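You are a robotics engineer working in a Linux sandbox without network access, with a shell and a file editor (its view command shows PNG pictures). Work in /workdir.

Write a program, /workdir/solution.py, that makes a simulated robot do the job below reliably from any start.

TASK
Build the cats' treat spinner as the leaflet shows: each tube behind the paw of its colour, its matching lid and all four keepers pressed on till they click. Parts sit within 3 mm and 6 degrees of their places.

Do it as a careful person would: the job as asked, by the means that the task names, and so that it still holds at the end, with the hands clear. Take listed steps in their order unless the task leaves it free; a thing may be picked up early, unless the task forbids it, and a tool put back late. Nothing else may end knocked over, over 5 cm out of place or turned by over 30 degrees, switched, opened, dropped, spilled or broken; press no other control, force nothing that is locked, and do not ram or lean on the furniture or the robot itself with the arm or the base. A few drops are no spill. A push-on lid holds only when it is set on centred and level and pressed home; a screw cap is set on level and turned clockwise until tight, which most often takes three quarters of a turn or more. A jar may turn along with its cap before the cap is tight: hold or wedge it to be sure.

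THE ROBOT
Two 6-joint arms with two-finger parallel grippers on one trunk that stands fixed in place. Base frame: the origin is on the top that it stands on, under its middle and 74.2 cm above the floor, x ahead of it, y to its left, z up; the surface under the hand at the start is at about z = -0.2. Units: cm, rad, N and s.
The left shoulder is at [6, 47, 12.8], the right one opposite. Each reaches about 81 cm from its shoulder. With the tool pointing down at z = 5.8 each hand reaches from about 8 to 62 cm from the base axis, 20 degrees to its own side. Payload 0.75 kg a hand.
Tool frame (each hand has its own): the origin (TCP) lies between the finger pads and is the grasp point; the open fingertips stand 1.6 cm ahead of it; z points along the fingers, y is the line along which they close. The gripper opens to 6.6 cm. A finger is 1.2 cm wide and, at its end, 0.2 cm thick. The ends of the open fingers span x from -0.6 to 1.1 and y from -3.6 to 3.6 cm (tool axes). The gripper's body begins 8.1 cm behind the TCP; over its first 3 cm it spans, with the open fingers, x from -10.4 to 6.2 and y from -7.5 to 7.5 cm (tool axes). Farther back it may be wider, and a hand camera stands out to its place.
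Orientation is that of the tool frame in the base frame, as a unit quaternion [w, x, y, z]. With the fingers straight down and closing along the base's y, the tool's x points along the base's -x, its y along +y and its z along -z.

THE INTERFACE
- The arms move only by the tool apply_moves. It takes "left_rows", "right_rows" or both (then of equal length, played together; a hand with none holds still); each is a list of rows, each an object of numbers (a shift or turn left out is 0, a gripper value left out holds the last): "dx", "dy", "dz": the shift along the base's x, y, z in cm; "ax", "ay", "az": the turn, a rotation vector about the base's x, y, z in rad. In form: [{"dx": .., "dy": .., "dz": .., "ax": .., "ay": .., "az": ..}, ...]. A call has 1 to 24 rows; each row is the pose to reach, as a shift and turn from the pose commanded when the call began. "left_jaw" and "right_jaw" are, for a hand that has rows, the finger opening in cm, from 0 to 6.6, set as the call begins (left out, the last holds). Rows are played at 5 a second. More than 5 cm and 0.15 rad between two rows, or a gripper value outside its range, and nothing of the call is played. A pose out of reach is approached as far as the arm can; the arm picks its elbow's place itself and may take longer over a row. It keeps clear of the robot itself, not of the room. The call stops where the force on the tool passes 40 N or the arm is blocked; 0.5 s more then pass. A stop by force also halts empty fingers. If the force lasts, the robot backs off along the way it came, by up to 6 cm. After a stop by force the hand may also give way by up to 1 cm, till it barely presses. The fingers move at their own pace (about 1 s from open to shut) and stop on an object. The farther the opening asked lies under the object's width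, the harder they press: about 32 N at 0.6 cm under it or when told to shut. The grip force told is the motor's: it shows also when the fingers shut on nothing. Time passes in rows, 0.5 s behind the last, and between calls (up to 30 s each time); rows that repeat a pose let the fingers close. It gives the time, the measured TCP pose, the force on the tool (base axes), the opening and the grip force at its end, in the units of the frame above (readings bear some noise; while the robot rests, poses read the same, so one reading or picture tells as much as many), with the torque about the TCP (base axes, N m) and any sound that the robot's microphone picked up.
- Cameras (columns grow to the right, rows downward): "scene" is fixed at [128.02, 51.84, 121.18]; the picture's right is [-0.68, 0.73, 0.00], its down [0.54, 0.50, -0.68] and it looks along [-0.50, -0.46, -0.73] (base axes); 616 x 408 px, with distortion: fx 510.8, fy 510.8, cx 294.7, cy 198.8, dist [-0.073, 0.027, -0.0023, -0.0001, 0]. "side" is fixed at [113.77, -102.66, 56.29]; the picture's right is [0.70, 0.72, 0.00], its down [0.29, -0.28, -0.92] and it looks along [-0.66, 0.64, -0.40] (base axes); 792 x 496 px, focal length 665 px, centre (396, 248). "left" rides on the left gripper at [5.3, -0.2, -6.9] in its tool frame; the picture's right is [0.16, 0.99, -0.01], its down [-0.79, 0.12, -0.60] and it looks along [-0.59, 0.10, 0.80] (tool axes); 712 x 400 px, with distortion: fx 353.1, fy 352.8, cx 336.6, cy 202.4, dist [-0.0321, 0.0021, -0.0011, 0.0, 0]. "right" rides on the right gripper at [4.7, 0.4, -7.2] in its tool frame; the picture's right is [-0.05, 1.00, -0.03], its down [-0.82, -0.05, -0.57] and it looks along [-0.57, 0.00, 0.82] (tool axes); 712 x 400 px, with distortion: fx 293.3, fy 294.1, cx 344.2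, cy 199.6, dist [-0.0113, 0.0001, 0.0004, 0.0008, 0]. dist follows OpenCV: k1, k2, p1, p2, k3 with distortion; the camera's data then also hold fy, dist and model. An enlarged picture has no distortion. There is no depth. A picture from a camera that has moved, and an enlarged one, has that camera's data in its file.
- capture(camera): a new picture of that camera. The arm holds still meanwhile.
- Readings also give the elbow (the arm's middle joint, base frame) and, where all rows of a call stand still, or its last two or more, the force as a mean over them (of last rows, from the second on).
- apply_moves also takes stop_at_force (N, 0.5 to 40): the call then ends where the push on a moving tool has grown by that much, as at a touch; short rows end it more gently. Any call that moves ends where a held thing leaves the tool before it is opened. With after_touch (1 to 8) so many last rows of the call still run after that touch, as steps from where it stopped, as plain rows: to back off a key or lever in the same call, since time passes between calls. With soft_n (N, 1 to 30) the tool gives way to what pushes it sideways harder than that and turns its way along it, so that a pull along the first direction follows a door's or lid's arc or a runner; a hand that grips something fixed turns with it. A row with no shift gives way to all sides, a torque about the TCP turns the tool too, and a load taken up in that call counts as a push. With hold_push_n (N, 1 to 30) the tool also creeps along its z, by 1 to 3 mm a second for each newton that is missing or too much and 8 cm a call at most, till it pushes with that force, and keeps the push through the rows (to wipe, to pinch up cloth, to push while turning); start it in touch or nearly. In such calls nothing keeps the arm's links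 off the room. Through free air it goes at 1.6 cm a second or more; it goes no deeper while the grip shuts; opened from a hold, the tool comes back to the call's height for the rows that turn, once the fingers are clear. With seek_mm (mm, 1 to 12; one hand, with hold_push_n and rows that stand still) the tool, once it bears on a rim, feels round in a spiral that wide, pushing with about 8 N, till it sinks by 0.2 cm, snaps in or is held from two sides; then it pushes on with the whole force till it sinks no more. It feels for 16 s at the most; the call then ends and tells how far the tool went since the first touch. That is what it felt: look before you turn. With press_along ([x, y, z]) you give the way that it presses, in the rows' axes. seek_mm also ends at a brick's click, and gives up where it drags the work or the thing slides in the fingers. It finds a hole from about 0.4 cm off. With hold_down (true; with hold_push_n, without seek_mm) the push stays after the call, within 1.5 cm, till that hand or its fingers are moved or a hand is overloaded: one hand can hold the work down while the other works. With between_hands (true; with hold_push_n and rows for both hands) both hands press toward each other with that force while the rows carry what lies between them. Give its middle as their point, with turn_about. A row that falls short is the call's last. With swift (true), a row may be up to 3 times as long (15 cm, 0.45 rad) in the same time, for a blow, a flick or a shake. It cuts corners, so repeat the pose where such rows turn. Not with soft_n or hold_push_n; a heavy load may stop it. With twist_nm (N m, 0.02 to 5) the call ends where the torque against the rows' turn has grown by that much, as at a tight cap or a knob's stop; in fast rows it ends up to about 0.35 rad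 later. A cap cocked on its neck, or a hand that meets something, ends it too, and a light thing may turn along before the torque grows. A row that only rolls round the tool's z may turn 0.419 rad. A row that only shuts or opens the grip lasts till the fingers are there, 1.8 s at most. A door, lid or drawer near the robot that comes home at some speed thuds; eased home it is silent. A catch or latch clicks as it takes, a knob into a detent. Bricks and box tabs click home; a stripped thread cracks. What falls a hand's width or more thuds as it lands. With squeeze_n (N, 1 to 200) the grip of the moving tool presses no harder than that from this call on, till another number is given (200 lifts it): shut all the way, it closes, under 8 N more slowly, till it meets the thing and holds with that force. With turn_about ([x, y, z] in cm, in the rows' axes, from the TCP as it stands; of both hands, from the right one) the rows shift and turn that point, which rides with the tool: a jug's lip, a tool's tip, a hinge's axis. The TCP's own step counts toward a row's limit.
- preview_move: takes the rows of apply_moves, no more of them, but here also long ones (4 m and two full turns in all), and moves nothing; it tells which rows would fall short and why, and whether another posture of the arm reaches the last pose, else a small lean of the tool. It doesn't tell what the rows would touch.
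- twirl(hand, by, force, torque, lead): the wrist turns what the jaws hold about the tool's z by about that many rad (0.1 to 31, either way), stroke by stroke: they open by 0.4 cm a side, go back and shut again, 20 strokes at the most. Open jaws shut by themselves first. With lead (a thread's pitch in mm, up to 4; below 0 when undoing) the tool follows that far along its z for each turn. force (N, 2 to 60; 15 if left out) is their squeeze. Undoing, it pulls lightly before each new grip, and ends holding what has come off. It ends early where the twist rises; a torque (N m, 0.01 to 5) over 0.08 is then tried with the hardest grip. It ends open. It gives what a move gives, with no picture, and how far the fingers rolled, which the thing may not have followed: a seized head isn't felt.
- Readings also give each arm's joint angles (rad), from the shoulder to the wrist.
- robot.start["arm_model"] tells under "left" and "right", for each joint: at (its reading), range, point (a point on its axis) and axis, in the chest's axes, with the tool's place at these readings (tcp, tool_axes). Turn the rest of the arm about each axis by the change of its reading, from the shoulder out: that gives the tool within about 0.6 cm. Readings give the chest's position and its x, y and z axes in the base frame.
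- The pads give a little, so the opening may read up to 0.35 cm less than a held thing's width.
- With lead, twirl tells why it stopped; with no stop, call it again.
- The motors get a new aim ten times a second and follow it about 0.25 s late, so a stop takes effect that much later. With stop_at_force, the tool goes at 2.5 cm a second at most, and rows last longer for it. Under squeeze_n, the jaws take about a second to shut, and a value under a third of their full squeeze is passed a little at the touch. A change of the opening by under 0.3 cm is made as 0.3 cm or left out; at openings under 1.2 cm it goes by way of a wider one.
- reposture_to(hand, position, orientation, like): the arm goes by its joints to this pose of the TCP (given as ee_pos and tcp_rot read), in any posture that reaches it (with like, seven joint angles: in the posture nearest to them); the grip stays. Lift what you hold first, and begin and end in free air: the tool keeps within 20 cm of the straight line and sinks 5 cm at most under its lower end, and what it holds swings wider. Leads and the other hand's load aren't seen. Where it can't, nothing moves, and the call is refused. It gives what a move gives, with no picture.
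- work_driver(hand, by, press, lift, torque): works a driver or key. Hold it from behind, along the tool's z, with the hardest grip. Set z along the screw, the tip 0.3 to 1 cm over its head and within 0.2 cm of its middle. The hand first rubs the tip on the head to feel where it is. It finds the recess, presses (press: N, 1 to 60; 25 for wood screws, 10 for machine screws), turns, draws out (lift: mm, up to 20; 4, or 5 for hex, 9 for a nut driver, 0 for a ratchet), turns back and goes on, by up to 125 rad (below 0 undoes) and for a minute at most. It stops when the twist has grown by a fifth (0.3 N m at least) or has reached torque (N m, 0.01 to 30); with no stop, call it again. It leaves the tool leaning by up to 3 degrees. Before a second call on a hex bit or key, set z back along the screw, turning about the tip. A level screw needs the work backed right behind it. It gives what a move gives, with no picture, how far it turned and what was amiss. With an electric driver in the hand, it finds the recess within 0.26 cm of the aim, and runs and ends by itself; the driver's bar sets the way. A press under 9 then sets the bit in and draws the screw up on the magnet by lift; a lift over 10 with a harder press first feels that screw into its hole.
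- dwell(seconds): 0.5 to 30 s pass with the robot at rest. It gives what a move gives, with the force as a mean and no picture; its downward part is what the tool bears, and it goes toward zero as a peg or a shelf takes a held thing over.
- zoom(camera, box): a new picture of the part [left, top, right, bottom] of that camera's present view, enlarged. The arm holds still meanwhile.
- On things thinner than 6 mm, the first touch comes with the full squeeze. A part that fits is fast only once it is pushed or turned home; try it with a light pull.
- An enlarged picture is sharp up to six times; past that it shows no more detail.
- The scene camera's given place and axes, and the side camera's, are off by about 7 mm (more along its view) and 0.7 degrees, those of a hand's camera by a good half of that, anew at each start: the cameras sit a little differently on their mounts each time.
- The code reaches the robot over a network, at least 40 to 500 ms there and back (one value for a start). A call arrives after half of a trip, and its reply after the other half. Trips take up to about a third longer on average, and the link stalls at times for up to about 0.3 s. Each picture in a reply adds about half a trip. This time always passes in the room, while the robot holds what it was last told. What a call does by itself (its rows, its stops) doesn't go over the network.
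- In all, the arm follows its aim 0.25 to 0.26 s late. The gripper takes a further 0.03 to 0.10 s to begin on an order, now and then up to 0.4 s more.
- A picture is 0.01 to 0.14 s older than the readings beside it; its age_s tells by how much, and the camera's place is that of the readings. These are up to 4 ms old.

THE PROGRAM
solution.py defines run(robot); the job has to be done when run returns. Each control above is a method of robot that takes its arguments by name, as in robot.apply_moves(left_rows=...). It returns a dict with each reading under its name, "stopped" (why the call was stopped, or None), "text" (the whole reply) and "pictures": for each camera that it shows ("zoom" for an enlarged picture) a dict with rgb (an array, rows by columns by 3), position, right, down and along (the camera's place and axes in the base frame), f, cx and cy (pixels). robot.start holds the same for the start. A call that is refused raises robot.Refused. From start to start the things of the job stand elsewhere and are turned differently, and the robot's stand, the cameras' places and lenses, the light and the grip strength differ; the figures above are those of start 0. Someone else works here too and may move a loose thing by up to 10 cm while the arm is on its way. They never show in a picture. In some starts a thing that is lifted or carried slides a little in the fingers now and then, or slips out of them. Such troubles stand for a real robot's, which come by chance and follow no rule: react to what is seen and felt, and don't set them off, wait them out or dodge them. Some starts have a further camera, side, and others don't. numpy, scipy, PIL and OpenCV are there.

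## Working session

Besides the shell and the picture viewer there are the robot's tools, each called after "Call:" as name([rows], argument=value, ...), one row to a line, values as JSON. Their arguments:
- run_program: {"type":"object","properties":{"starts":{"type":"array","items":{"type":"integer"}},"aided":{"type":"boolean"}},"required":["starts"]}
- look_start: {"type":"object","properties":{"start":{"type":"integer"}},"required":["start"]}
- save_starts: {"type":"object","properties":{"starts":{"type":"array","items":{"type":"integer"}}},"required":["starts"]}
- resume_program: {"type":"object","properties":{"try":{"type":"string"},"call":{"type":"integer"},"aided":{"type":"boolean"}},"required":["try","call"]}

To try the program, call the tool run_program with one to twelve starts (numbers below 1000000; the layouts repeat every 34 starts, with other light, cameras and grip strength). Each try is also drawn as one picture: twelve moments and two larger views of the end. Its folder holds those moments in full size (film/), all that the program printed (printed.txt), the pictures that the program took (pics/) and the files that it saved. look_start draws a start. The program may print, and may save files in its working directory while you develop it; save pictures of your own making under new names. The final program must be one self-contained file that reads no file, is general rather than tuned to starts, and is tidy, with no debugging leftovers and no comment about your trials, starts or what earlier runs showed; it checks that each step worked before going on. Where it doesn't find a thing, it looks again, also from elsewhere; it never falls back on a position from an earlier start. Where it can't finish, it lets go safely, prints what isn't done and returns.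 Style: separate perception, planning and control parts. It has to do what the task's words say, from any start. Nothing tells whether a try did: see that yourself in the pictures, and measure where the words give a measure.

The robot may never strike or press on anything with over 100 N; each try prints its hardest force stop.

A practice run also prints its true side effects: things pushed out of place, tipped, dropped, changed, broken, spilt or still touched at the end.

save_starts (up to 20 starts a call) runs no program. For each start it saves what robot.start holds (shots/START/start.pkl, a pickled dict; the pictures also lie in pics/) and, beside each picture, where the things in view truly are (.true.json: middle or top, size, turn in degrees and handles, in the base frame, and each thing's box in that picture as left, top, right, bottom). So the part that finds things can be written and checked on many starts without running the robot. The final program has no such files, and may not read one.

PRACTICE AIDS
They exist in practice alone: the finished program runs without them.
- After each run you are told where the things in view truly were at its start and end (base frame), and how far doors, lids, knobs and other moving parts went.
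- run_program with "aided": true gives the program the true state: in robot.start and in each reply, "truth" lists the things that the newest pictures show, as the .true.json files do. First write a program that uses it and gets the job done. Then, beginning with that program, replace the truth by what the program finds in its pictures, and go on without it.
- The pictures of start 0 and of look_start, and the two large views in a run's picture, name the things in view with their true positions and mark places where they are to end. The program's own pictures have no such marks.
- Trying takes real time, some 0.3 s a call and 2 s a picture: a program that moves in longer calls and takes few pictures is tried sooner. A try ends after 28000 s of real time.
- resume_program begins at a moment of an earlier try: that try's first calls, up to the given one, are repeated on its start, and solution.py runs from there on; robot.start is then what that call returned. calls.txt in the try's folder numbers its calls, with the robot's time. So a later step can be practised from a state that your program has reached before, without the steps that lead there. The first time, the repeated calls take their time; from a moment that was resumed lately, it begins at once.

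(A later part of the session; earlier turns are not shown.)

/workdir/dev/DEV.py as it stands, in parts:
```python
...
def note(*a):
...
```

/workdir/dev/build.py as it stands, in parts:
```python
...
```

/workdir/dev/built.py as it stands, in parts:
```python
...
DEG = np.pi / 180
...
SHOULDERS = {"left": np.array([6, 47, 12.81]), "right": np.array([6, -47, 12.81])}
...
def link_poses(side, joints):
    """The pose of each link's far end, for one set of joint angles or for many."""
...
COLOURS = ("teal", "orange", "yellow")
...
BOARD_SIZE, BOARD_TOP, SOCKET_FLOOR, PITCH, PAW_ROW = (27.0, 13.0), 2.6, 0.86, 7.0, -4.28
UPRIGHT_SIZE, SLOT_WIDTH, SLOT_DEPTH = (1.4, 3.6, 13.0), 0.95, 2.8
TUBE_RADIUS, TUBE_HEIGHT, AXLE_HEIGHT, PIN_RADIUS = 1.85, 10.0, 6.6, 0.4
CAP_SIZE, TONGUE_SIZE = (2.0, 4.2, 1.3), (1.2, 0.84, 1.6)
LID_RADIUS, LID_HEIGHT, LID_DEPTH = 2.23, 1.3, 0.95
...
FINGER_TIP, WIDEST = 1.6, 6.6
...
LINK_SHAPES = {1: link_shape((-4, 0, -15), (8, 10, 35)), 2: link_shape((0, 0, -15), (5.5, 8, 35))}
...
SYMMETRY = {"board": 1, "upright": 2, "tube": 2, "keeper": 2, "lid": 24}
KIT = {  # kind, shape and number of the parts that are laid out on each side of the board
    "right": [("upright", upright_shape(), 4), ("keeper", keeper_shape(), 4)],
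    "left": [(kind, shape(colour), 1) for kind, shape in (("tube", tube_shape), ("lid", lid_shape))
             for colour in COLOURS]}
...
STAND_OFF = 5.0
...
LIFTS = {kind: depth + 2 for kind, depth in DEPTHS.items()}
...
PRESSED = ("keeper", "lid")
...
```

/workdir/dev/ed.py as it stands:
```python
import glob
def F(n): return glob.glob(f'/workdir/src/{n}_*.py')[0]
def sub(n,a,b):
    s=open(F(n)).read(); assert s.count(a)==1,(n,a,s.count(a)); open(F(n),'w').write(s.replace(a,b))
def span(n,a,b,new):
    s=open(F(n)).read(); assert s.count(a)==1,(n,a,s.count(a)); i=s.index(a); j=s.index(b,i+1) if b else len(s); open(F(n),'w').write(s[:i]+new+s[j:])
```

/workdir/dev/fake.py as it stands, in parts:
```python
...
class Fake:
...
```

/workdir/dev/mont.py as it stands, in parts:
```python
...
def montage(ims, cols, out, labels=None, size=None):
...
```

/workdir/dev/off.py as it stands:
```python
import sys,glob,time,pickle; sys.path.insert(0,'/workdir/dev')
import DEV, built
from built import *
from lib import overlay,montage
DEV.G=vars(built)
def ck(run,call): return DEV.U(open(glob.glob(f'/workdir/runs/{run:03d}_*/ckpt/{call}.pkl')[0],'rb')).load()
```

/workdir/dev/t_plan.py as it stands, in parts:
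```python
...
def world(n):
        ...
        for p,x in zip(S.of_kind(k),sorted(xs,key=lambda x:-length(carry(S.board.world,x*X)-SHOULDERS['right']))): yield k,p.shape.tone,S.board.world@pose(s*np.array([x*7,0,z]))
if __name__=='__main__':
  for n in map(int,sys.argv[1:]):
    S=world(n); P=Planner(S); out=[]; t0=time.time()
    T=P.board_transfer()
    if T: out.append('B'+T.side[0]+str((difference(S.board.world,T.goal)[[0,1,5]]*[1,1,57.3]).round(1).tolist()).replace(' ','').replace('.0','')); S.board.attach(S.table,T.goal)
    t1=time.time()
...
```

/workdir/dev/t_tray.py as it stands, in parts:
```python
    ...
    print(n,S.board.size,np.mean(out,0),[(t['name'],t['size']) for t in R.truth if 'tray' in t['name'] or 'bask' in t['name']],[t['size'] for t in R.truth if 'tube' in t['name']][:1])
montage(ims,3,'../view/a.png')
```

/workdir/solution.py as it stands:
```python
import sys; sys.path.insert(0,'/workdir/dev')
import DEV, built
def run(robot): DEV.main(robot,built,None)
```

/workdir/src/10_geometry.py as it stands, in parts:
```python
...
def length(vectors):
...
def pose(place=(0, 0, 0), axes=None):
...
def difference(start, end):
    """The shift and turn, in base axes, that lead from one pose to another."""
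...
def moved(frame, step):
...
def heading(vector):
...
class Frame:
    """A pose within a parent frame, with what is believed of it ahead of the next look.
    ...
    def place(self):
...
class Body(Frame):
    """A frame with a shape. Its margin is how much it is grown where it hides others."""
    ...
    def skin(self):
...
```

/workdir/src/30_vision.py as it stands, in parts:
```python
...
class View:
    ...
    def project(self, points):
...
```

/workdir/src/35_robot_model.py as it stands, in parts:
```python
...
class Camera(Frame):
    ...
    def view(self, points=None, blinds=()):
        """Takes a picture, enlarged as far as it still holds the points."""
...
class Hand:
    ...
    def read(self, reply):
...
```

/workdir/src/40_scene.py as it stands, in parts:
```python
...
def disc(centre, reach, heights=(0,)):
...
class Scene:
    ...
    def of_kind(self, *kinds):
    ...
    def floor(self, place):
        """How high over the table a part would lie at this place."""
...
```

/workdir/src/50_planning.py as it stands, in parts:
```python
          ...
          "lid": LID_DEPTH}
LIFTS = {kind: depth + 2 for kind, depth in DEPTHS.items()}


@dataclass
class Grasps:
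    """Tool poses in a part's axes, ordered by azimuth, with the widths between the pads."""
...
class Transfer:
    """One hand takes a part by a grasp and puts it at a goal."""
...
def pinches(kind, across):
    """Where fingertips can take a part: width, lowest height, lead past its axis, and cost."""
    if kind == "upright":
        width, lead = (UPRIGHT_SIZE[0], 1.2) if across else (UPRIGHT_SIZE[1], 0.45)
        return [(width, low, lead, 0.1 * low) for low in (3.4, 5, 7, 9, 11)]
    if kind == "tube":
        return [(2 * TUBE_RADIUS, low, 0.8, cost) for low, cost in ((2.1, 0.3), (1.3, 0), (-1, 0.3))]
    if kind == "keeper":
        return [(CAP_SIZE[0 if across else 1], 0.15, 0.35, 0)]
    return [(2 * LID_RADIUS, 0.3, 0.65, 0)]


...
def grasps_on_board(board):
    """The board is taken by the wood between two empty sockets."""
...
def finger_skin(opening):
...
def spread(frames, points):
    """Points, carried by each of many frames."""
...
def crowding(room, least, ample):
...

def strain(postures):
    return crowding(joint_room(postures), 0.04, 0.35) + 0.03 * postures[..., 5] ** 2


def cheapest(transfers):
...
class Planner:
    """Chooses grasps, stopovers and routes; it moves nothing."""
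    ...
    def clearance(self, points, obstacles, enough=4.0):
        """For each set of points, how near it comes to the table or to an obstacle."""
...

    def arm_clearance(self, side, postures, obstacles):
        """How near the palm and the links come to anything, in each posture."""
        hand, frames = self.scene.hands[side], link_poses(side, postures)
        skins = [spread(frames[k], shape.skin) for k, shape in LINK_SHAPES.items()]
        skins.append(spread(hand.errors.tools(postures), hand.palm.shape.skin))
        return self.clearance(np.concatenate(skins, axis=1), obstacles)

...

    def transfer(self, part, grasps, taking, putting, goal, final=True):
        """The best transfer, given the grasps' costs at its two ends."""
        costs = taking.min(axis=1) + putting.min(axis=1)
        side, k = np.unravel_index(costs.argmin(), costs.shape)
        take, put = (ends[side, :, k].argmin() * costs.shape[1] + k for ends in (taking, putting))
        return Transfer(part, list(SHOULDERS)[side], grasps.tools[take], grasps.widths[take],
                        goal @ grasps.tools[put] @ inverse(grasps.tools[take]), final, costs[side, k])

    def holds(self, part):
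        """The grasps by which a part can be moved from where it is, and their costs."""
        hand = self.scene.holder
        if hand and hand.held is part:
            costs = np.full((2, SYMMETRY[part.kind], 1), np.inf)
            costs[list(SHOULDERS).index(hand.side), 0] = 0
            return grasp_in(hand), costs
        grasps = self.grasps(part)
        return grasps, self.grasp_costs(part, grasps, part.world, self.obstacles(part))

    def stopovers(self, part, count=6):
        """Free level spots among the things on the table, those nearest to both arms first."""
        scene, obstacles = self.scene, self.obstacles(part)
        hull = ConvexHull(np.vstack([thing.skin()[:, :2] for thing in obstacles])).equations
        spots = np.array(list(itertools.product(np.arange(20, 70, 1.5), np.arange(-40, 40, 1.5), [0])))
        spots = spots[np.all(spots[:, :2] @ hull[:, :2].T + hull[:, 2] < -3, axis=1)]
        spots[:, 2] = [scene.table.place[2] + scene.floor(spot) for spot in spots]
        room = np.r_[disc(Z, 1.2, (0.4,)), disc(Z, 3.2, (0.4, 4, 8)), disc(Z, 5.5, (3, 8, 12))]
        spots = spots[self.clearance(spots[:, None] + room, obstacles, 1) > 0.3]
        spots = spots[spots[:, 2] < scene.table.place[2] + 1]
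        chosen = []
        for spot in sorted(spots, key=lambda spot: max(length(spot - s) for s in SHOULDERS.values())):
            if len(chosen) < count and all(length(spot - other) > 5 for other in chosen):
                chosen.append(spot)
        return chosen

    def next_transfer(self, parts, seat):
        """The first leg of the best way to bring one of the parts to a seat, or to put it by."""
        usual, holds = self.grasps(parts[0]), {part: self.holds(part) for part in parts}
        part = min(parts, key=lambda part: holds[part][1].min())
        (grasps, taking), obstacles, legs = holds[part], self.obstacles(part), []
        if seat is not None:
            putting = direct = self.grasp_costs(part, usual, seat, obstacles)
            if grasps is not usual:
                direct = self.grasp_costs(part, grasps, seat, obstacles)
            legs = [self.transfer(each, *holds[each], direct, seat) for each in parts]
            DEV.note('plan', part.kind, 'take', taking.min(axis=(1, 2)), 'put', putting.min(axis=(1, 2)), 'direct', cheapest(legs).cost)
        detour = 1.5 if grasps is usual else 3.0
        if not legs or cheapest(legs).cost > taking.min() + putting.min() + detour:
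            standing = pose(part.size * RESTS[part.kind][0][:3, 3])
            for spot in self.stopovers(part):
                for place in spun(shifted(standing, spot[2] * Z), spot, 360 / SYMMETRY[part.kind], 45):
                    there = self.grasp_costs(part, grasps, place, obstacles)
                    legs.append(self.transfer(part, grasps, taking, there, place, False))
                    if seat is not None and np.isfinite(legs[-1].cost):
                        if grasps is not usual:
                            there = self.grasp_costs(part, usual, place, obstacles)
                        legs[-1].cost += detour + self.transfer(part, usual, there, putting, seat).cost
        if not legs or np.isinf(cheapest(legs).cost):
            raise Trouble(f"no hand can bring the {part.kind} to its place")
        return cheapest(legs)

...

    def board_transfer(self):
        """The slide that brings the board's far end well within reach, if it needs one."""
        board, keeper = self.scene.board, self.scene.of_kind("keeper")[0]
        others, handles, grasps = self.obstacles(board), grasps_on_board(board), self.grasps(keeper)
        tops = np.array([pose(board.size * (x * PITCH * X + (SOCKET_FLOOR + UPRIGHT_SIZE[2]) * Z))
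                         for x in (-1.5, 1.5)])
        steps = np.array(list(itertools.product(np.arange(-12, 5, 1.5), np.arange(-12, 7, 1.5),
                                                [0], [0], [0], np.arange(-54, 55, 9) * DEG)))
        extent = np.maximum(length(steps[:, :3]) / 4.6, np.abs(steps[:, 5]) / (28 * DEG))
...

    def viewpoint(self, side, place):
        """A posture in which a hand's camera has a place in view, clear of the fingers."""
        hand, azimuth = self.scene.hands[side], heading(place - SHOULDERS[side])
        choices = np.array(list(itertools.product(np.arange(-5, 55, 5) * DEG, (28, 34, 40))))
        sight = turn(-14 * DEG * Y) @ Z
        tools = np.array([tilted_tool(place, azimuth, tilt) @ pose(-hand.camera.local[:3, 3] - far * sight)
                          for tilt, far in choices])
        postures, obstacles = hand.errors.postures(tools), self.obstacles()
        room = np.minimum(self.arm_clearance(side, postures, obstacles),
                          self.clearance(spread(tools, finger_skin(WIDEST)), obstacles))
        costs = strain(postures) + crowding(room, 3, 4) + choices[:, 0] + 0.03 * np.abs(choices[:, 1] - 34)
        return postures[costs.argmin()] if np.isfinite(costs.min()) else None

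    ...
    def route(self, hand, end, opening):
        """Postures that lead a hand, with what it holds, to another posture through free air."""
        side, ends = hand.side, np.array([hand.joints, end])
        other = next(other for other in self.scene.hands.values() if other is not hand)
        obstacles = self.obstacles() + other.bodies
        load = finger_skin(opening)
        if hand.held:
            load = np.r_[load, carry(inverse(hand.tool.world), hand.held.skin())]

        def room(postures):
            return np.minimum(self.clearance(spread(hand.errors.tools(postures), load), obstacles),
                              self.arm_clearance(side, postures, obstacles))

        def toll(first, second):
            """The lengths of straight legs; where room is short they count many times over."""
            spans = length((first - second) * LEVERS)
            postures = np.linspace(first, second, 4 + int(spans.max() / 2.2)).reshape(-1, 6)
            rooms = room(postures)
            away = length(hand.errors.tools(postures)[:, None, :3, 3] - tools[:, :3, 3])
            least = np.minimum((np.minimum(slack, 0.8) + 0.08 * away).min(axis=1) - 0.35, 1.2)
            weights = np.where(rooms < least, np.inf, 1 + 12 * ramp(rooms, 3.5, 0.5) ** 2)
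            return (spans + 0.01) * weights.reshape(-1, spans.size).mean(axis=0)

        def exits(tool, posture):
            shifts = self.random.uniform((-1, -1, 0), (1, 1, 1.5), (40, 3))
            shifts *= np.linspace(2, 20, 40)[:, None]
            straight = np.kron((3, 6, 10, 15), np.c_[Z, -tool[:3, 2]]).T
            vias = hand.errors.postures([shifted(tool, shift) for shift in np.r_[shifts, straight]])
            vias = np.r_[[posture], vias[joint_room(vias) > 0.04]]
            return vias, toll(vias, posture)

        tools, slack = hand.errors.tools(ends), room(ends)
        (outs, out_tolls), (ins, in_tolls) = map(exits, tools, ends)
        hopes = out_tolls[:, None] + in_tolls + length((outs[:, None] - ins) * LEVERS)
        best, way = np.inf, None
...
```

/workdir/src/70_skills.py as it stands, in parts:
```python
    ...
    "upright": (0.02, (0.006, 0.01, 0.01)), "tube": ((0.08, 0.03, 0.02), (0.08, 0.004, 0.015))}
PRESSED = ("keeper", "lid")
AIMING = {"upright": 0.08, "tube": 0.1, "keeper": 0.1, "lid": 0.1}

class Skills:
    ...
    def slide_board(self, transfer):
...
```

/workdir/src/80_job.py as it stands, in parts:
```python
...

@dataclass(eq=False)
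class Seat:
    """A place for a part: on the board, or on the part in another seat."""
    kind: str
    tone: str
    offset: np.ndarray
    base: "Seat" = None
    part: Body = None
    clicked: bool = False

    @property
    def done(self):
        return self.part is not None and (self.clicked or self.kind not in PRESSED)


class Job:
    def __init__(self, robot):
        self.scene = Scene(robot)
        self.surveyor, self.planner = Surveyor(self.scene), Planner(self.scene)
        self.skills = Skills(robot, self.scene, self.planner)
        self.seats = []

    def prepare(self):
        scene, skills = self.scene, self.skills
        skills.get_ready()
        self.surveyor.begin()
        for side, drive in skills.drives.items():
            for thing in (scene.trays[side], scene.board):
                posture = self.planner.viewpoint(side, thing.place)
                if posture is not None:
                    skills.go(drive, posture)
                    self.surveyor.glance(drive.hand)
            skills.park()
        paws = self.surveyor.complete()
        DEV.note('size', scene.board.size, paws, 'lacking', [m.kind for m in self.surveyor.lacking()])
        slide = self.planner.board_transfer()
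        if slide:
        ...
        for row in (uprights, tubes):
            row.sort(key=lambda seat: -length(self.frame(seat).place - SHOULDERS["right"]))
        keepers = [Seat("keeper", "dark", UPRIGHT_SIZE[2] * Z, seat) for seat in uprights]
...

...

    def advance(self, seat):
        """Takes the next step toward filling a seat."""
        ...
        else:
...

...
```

```bash
cat /tmp/a.txt /tmp/b.txt; cat /tmp/bash_jobs.1000/1e0c3dca8e4e/stderr
```

```text
0 Br[-1.5,0,27] uR42:2 tL50:2 tL0R33:2 ks ks kR42:4 kR12R50:3 lL42:3 ls 9+39s
1 Br[-3,0,-18] uR50:2 ts kR50:4 kR42:4 kR33:3 kR42:4 lL50:4 1+12s
2 Br[-3,-3,-18] ts ls ls 1+19s
3 Br[-3,-3,-18] ts kR42:2 kR24:2 kR24:2 lL50:5 1+14s
4 Br[-3,-3,9] ts ts ts ls ls ls 3+49s
5 uR42:2 ts ls ls 14+14s
6 Bl[-3,-3,9] k!!P lL33:3 lL42:3 lL42:3 2+6s
7 Br[-3,-1.5,18] ts kR50:3 kR42:2 kR24R60:6 lL42:2 ls 3+18s
8 Br[-3,-1.5,0] tL50:3 t!! lL50:3 l!! 1+14s
9 ts ts ls ls ls 0+43s
10 ts ts lR42:2 ls ls 0+39s
11 Bl[-4.5,-0,-27] uR50:3 uR50:2 k!!P kR42:3 kR33:3 kR33:3 lL42:4 1+5s
12 Br[-4.5,0,27] tL50:2 ks ks ks k!!P lL42:2 0+17s
13 us uR50:4 uR42:3 ts ts ks kR42:7 kR33:6 k!!T lL42:2 lL12R50:4 ls 5+27s
14 k!!P lL50:4 0+5s
15 Br[0,-4.5,-27] ts ts kR42:2 ls ls lL50:3 5+28s
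16 tR50:2 tL60:3 kR42:3 ls ls 0+14s
17 ts ts ls ls ls 0+29s
18 Br[-1.5,-1.5,-27] ts kR24:3 kR24:3 kR24:3 kR24:3 lL50:4 1+15s
19 ts ts kR24:3 kR42:2 kR24:3 kR24:3 l!! lL50:4 0+26s
20 Br[-3,-1.5,-27] ts kR33:3 l!! 1+14s
21 ts ts ks kR42:2 kR50:3 ls ls 0+33s
22 Br[-4.5,-0,27] uR42:2 ts ts ts kR42:3 l!! l!! 10+33s
23 Br[0,-3,27] ts kR42L60:4 kR24:2 l!! 1+11s
24 ts ts ts kR50:4 ls ls lL50:2 0+35s
25 ts ts ts ls ls ls 1+35s
26 Br[-3,-1.5,18] ts ts ks kR42:2 kR33:3 ls ls 2+40s
27 Bl[-4.5,0,-27] tL60:3 kR42:3 kR33:3 kR33:3 kR24:2 lL50:5 1+17s
28 Br[-4.5,0,0] ts ls 1+15s
29 uR24:3 uR50:3 ts ts ks lL12R42:2 ls 5+31s
30 Br[-1.5,-1.5,9] ts ts lL42:2 ls 1+35s
31 ts ts k!!P k!!P kR12L50:2 ks lL12R33:3 lL12R33:2 1+28s
32 ts ts kR33:3 lL12R42:2 lL12R42:2 0+14s
33 Bl[0,-3,-27] kR42:3 kR33:3 kR24:3 kR24:3 1+4s
```

```bash
cd /workdir/dev && cat > plot.py <<'EOF'
from t_plan import *
def plot(S,label,k=3.3):
    im=np.full((270,400,3),255,np.uint8); px=lambda P:np.c_[200+P[:,1]*k,(P[:,0]-2)*k].astype(np.int32)
    for side,s in SHOULDERS.items():
        for r in(60,68): cv2.circle(im,tuple(px(s[None])[0].tolist()),int(r*k),(200,200,200),1)
    for t in S.things:
        c={'board':(160,80,0),'tray':(150,150,0),'leaflet':(0,0,255),'upright':(255,0,0),'keeper':(0,0,0),'tube':(0,160,0),'lid':(200,0,200),'basket':(0,200,200)}[t.kind]
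        cv2.polylines(im,[cv2.convexHull(px(t.skin()))],True,c,1)
    cv2.putText(im,label,(5,260),0,.6,(0,0,0),2); return im
if __name__=='__main__': montage([plot(world(int(n)),n) for n in sys.argv[1:]],4,'../view/a.png')
EOF
python3 plot.py 1 6 8 11 12 13 14 19 20 22 27 31
```

```text
(no output)
```

View /workdir/view/a.png

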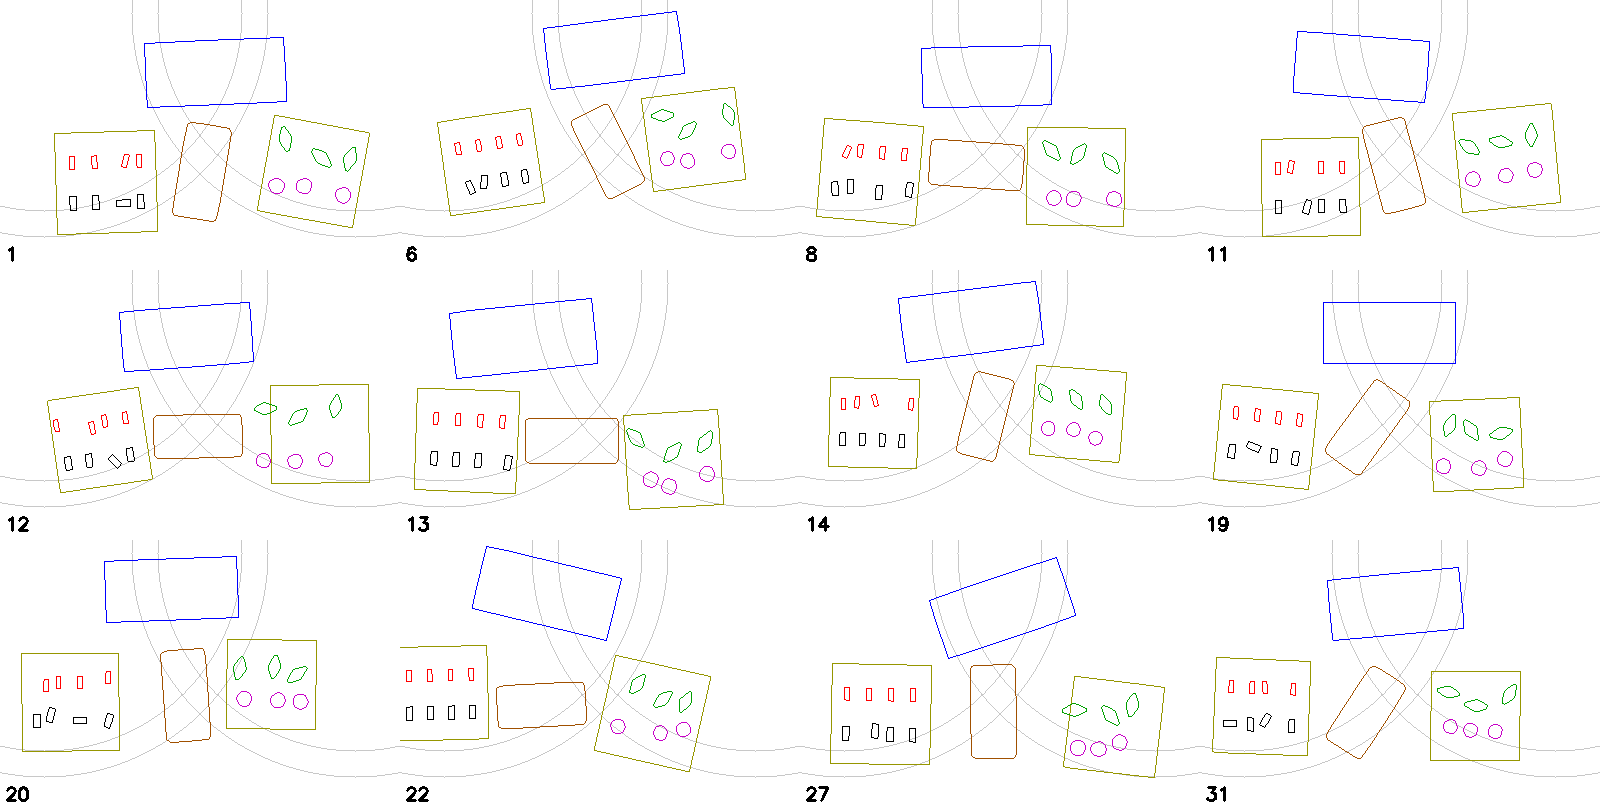

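```bash
cd /workdir/dev && python3 - <<'EOF'
from ed import *
sub(50,"[(CAP_SIZE[0 if across else 1], 0.15, 0.35, 0)]","[(CAP_SIZE[0], 0.5, 0.35, 0.3) if across else (CAP_SIZE[1], 0.15, 0.35, 0)]")
sub(50,'''@dataclass
class Grasps:''','''@dataclass(eq=False)
class Seat:
    """A place for a part: on the board, or on the part in another seat."""
    kind: str
    tone: str
    offset: np.ndarray
    base: "Seat" = None
    part: Body = None
    clicked: bool = False

    @property
    def done(self):
        return self.part is not None and (self.clicked or self.kind not in PRESSED)

    def frame(self, board):
        return Frame(pose(board.size * self.offset), self.base.part if self.base else board)

    def on_board(self, board):
        return pose(board.size * (self.offset + (self.base.offset if self.base else 0)))


def leaflet_seats(board, paws):
    """All seats in the leaflet's order; each row is filled from its far end."""
    axle = SOCKET_FLOOR + UPRIGHT_SIZE[2] - SLOT_DEPTH + PIN_RADIUS
    uprights = [Seat("upright", "wood", (k - 1.5) * PITCH * X + SOCKET_FLOOR * Z) for k in range(4)]
    tubes = [Seat("tube", colour, (k - 1) * PITCH * X + axle * Z) for k, colour in enumerate(paws)]
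    for row in (uprights, tubes):
        row.sort(key=lambda seat: -length(seat.frame(board).place - SHOULDERS["right"]))
    keepers = [Seat("keeper", "dark", UPRIGHT_SIZE[2] * Z, seat) for seat in uprights]
    lids = [Seat("lid", seat.tone, (TUBE_HEIGHT - AXLE_HEIGHT - LID_DEPTH) * Z, seat)
            for seat in tubes]
    return uprights + tubes + keepers + lids


@dataclass
class Grasps:''')
sub(50,'LIFTS = {','PRESSED = ("keeper", "lid")\nLIFTS = {')
sub(70,'PRESSED = ("keeper", "lid")\n','')
span(80,'@dataclass','class Job','')
span(80,'        slide = self.planner.board_transfer()','    def advance','''        origin = scene.board.world
        for _ in range(2):
            slide = self.planner.board_transfer(origin)
            if not slide:
                break
            skills.slide_board(slide)
        self.seats = leaflet_seats(scene.board, paws)

''')
sub(80,'self.frame(seat)','seat.frame(scene.board)')
span(50,'    def arm_clearance','    def transfer','''    def link_clearance(self, side, postures, obstacles):
        frames = link_poses(side, postures)
        skins = [spread(frames[k], shape.skin) for k, shape in LINK_SHAPES.items()]
        return self.clearance(np.concatenate(skins, axis=1), obstacles)

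    def room(self, hand, postures, load, obstacles):
        """How near the arm, or the points that ride on its tool, come to anything."""
        skins = spread(hand.errors.tools(postures), np.r_[hand.palm.shape.skin, load])
        return np.minimum(self.clearance(skins, obstacles),
                          self.link_clearance(hand.side, postures, obstacles))

    def hand_costs(self, stations, openings, obstacles, live):
        """How cramped the fingers and the palm are along the stations of the live grasps."""
        costs = np.where(live, 0, np.inf)
        for tools, share in zip(stations, (1, 0.2, 0.2, 0.2)):
            live = np.isfinite(costs)
            fingers = spread(tools[live], finger_skin(openings[live]))
            costs[live] += share * crowding(self.clearance(fingers, obstacles, 1), 0.02, 0.6) / 2
            live = np.isfinite(costs)
            palms = spread(tools[live], self.scene.hands["right"].palm.shape.skin)
            costs[live] += share * crowding(self.clearance(palms, obstacles, 2), 0.4, 2.0)
        return costs

    def grasp_costs(self, part, grasps, place, obstacles, play=0.4):
        """For both hands and each grasp, how awkward it is with the part at this place."""
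        stations = stations_of(place @ grasps.tools, part.kind)
        postures = [hand.errors.postures(stations) for hand in self.scene.hands.values()]
        costs = strain(np.array(postures)).max(axis=1) + grasps.costs / 2
        costs += self.hand_costs(stations, grasps.widths + play, obstacles,
                                 np.isfinite(costs).any(axis=0))
        for side, own, joints in zip(SHOULDERS, costs, postures):
            live = np.isfinite(own)
            room = [self.link_clearance(side, joints[k, live], obstacles) for k in (0, 2)]
            own[live] += crowding(np.minimum(*room), 0.8, 3.0)
        return costs.reshape(2, SYMMETRY[part.kind], -1)

''')
sub(50,'def strain(','''def stations_of(tools, kind):
    """Where a tool is as it grips, when it has lifted the part, and as it comes or goes."""
    return np.array([tools, pose(LIFTS.get(kind, 0) * Z) @ tools, tools @ pose(-STAND_OFF * Z),
                     tools @ pose(-1.5 * Z)])


def strain(''')
sub(50,"self.grasp_costs(part, grasps, part.world, self.obstacles(part))\n\n","self.grasp_costs(part, grasps, part.world, self.obstacles(part), 0.7)\n\n")
span(50,'    def stopovers','    def next_transfer','''    def stopovers(self, part, count=8):
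        """Free level spots among the things on the table: roomy ones near to both arms."""
        scene, obstacles = self.scene, self.obstacles(part)
        hull = ConvexHull(np.vstack([thing.skin()[:, :2] for thing in obstacles])).equations
        spots = np.array(list(itertools.product(range(20, 66), range(-40, 40), [0.0])))
        spots = spots[np.all(spots[:, :2] @ hull[:, :2].T + hull[:, 2] < -2, axis=1)]
        spots[:, 2] = [scene.table.place[2] + scene.floor(spot) for spot in spots]
        spots = spots[spots[:, 2] < scene.table.place[2] + 1]
        costs = np.max([length(spots - shoulder) for shoulder in SHOULDERS.values()], axis=0)
        for radius, cost in ((0.8, np.inf), (2, np.inf), (3.1, np.inf), (3.8, 3), (4.6, 2), (6, 1)):
            ring = spots[:, None] + disc(Z, radius, (0.5, 4, 8))
            costs[self.clearance(ring, obstacles, 1) < 0.4] += cost
        chosen = []
        while len(chosen) < count and np.isfinite(costs.min()):
            chosen.append(spots[costs.argmin()])
            costs[length(spots - chosen[-1]) < 4.5] = np.inf
        return chosen

''')
span(50,'    def board_transfer','    def viewpoint','''    def seat_strains(self, places):
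        """For many poses of the board, how awkward its keepers and lids would be to put on."""
        board, total = self.scene.board, 0
        shapes = {kind: shape for row in KIT.values() for kind, shape, _ in row}
        built = [Body(seat.kind, shapes[seat.kind], seat.on_board(board), board, board.size)
                 for seat in leaflet_seats(board, COLOURS)]
        for k, part in enumerate(built):
            if part.kind in PRESSED:
                grasps = self.grasps(part)
                costs = grasps.costs + self.hand_costs(
                    stations_of(part.world @ grasps.tools, part.kind), grasps.widths + 0.4,
                    built[:k], grasps.tools[:, 2, 2] < -0.6) + (grasps.tools[:, 2, 2] > -0.7)
                tools = places[:, None] @ (part.local @ grasps.tools[np.isfinite(costs)])
                detours = {"left": 3} if part.kind == "keeper" else {"right": 0.7}
                total += np.min([
                    (strain(hand.errors.postures(pose(LIFTS[part.kind] * Z) @ tools))
                     + costs[np.isfinite(costs)]).min(axis=1, initial=12) + detours.get(side, 0)
                    for side, hand in self.scene.hands.items()], axis=0) ** 1.5
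        return total

    def board_transfer(self, origin):
        """The slide that brings all of the board's seats well within reach, if it needs one."""
        board = self.scene.board
        others, handles = self.obstacles(board), grasps_on_board(board)
        steps = np.array(list(itertools.product(np.arange(-12, 4, 1.5), np.arange(-12, 7, 1.5),
                                                [0], [0], [0], np.arange(-54, 55, 9) * DEG)))
        ways = np.array([[moved(board.world, share * step) for step in steps] for share in (0, 0.5, 1)])
        rim = board.size * board.shape.pieces[::3, :3] * (1, 1, 0) + 1.2 * Z
        gaps = np.array([self.clearance(spread(way, rim), others, 1.2) for way in ways])
        free = gaps.min(axis=0) >= np.minimum(gaps[0], 1.15)
        places, stays = ways[-1, free], ~steps[free].any(axis=1)
        away = np.array([difference(origin, place) for place in places])
        extent = np.maximum(length(away[:, :3]) / 4.6, np.abs(away[:, 5]) / (28 * DEG))
        hopes = 0.8 * ~stays + 0.4 * extent + 0.8 * (extent > 1) + self.seat_strains(places)
        taking = self.grasp_costs(board, handles, board.world, others)
        best = Transfer(board, "", None, 0, None, False, hopes[stays][0])
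        DEV.note('board stays', best.cost)
        for k in np.argsort(hopes):
            if hopes[k] >= best.cost:
                break
            putting = self.grasp_costs(board, handles, places[k], others)
            slide = self.transfer(board, handles, taking, putting, places[k])
            slide.cost = hopes[k] + 0.2 * slide.cost
            best = cheapest([best, slide])
        DEV.note('board plan', best.cost, best.final and difference(board.world, best.goal)[[0, 1, 5]] * [1, 1, 57])
        return best if best.final else None

''')
span(50,'        postures, obstacles = hand.errors.postures(tools), self.obstacles()','        costs = strain(postures) + crowding(room','''        postures = hand.errors.postures(tools)
        room = self.room(hand, postures, finger_skin(WIDEST), self.obstacles())
''')
span(50,'        def room(postures):','        def toll','')
sub(50,"rooms = room(postures)","rooms = self.room(hand, postures, load, obstacles)")
sub(50,", room(ends)",", self.room(hand, ends, load, obstacles)")
sub(50,"side, ends = hand.side, np.array([hand.joints, end])","ends = np.array([hand.joints, end])")
EOF
python3 build.py dev; python3 - <<'EOF'
s=open('t_plan.py').read()
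s=s.replace("    T=P.board_transfer()\n    if T: out","    o=S.board.world\n    for _ in range(2):\n      T=P.board_transfer(o)\n      if not T: break\n      out")
open('t_plan.py','w').write(s)
EOF
export OMP_NUM_THREADS=1 OPENBLAS_NUM_THREADS=1; (timeout 560 python3 t_plan.py $(seq 0 16) > /tmp/a.txt 2>&1 &  timeout 560 python3 t_plan.py $(seq 17 33) > /tmp/b.txt 2>&1; wait); cat /tmp/a.txt /tmp/b.txt
```

```text
0 us uR33L50:3 uR33:2 tL50:2 ts ks kR33L60:3 ls ls 0+11s
1 Bl[-4.5,3,-36] Bl[-6,0,-45] uR60:3 kR33L60:3 1+4s
2 Br[-3,-3,27] ts ts ls ls ls 1+15s
3 Br[-6,-4.5,-36] ts lL50:6 1+6s
4 Br[-3,-3,18] ts ts ts lL0R33:2 ls ls 1+22s
5 uR42:3 ts kR42:2 lL50:2 ls 0+9s
6 Bl[-7.5,-4.5,45] 1+2s
7 Br[-4.5,-0,0] uR50:3 ts kR42:2 ls 1+8s
8 Br[-7.5,0,0] ts lL50:4 1+5s
9 ts ts ts ls ls ls 0+17s
10 ts ts lR42:2 ls ls 0+15s
11 Bl[-3,3,-45] uR42:3 uR42:2 uR33:2 kR42:2 kR33:2 lL42:2 1+1s
12 Bl[-12,0,0] uR42:2 1+2s
13 us uR33L60:5 uR50:4 uR33:2 tL60:3 ts ks k!! kR50:6 k!!T lL12R50:4 ls 1+15s
14 Br[-4.5,0,0] 1+2s
15 uR50:4 ts ts kR60:7 ls ls ls 0+13s
16 Br[-1.5,-3,18] ts ts ts ls ls ls 1+15s
17 ts ts ls ls lL42:2 0+12s
18 Bl[-3,-1.5,0] lL50:2 1+2s
19 Br[-3,-1.5,9] ts l!! lL50:2 1+9s
20 Br[-7.5,-4.5,-54] ts lL33R33:3 1+6s
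21 Br[-4.5,0,-9] ts ts ls ls 1+13s
22 uR50:4 uR42:2 tL60:4 ts ts kR50:5 lL33R42:4 lL33R42:3 lL33R12:2 0+23s
23 Br[-3,-1.5,9] tL50:4 lL42:4 1+4s
24 ts ts ts ls ls 0+17s
25 Br[-3,-3,-9] ts ts ts ls ls ls 1+16s
26 Br[-12,3,9] ts lL50:3 1+8s
27 Bl[-9,1.5,-54] Bl[-3,-1.5,-18] uR42:3 kR42:2 1+4s
28 Br[-4.5,0,0] ts ls 1+8s
29 us uR50:3 ts ts ks kR42:2 lL24R33:3 ls 0+19s
30 uR42:3 ts ks ls 0+13s
31 Br[-12,0,-36] ts ls 1+6s
32 ts ts lL12R42:2 lL12R42:2 0+12s
33 Br[-1.5,-10.5,-9] ts ls 1+5s
```

```bash
cd /workdir/dev && python3 - <<'EOF'
from t_plan import *
for n in(13,15,22,0):
    S=world(n); P=Planner(S); b=S.board; DEV.quiet=False
    print(n,b.place,heading(b.world[:,0])/DEG,b.size,P.seat_strains(np.array([moved(b.world,np.array([x,0,0,0,0,0.])) for x in(0,-3,-6,-9)])),P.grasp_costs(b,grasps_on_board(b),b.world,P.obstacles(b)).min((1,2)))
    P.board_transfer(b.world)
    print([P.holds(k)[1].min().round(1) for k in S.of_kind('keeper')],[P.holds(k)[1].min().round(1) for k in S.of_kind('upright')])
EOF
```

```text
13 [53.7 -8.4 -0.8] 90.0 1.0481481481481483 [16.63  9.39  2.52  1.98] [inf inf]
board stays 16.63
board plan 16.63 False
[np.float64(1.2), np.float64(5.0), np.float64(inf), np.float64(inf)] [np.float64(0.3), np.float64(0.4), np.float64(0.4), np.float64(0.4)]
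15 [ 49.1 -12.6   0. ] 0.0 1.0740740740740742 [2.95 2.21 2.12 1.89] [ inf 0.69]
board stays 2.95
board plan 2.95 False
[np.float64(0.1), np.float64(0.0), np.float64(0.0), np.float64(0.0)] [np.float64(0.3), np.float64(0.4), np.float64(0.4), np.float64(0.4)]
22 [ 52.1 -17.7  -0.7] 93.0 0.9888888888888888 [2.48 2.04 1.98 1.88] [inf 1.9]
board stays 2.48
board plan 2.48 False
[np.float64(0.1), np.float64(0.1), np.float64(0.1), np.float64(0.1)] [np.float64(0.4), np.float64(0.4), np.float64(0.4), np.float64(0.3)]
0 [50.  -9.1 -0.2] 90.0 0.9481481481481482 [3.33 2.11 1.64 1.26] [3.4  1.83]
board stays 3.33
board plan 3.33 False
[np.float64(1.7), np.float64(0.2), np.float64(2.0), np.float64(inf)] [np.float64(0.3), np.float64(0.4), np.float64(0.4), np.float64(0.4)]
```

```bash
cd /workdir/dev && python3 - <<'EOF'
from t_plan import *
S=world(22); P=Planner(S); b=S.board; g=grasps_on_board(b); st=stations_of(b.world@g.tools,'board'); q=S.hands['right'].errors.postures(st)
print(strain(q).max(0)); print(P.hand_costs(st,g.widths+.4,P.obstacles(b),np.ones(24,bool))); print(P.link_clearance('right',q[0],P.obstacles(b))); print(q[0,:4],q[2,:4])
for n in(0,13): S=world(n); print([S.trays['right'].own(k.place) for k in S.of_kind('keeper')])
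EOF
```

```text
[0.   0.01 0.01 0.18 0.41 0.6   inf  inf 0.01 0.01 0.02 0.04 0.21  inf  inf  inf  inf 0.01 0.02 0.04  inf  inf  inf  inf]
[0. 0. 0. 0. 0. 0. 0. 0. 0. 0. 0. 0. 0. 0. 0. 0. 0. 0. 0. 0. 0. 0. 0. 0.]
[ 1.04  0.86  1.08  1.16  1.04  0.94  0.25  0.49 -0.03  0.08  0.42  0.61 -0.03  0.38  0.59  0.6  -0.04 -0.04 -0.16  0.01 -0.04 -0.14 -0.1   0.02]
[[ 0.45  0.67  1.24 -0.    1.23  0.4 ]
 [ 0.48  0.55  1.48 -0.11  0.93  0.49]
 [ 0.52  0.46  1.68 -0.31  0.64  0.69]
 [ 0.55  0.43  1.81 -0.62  0.46  1.  ]] [[ 0.45  0.62  1.16 -0.    1.36  0.4 ]
 [ 0.49  0.45  1.46 -0.1   1.04  0.48]
 [ 0.54  0.34  1.71 -0.29  0.74  0.67]
 [ 0.59  0.29  1.87 -0.57  0.54  0.96]]
[array([ 5.95, -9.74,  2.22]), array([ 5.86, -3.4 ,  2.22]), array([3.  , 1.8 , 2.22]), array([5.91, 9.37, 2.22])]
[array([ 5.26, -9.17,  2.2 ]), array([ 5.4 , -2.86,  2.2 ]), array([5.43, 3.44, 2.2 ]), array([ 5.77, 11.92,  2.2 ])]
```

```bash
cd /workdir/dev && python3 - <<'EOF'
from t_plan import *
ims=[]
for n,cam in((13,'scene'),(13,'side'),(22,'scene'),(22,'side')):
    R=Fake(n,True); S=world(n); c=[c for c in S.cameras if c.name==cam][0]; c.robot=R
    L=S.of_kind('leaflet')[0]; v=c.view(np.r_[L.skin(),S.hands['right'].links[1].skin()]); k=900/v.extent[0]
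    im=cv2.resize(np.clip(v.rgb,0,255).astype(np.uint8),None,fx=k,fy=k,interpolation=cv2.INTER_CUBIC)
    for b,col in [(L,(0,0,255))]+[(l,(0,255,0)) for h in S.hands.values() for l in h.links.values()]:
        cv2.polylines(im,[cv2.convexHull((v.project(b.skin())[0]*k).astype(np.int32))],True,col,1)
    ims.append(im)
montage(ims,2,'../view/a.png')
S=world(16); P=Planner(S); print(S.of_kind('leaflet')[0].place,P.link_clearance('left',np.array([[-1,1.05,.67,.42,.64,-.54]]),P.obstacles()))
EOF
```

```text
[31.04  1.47 -0.1 ] [0.03]
```

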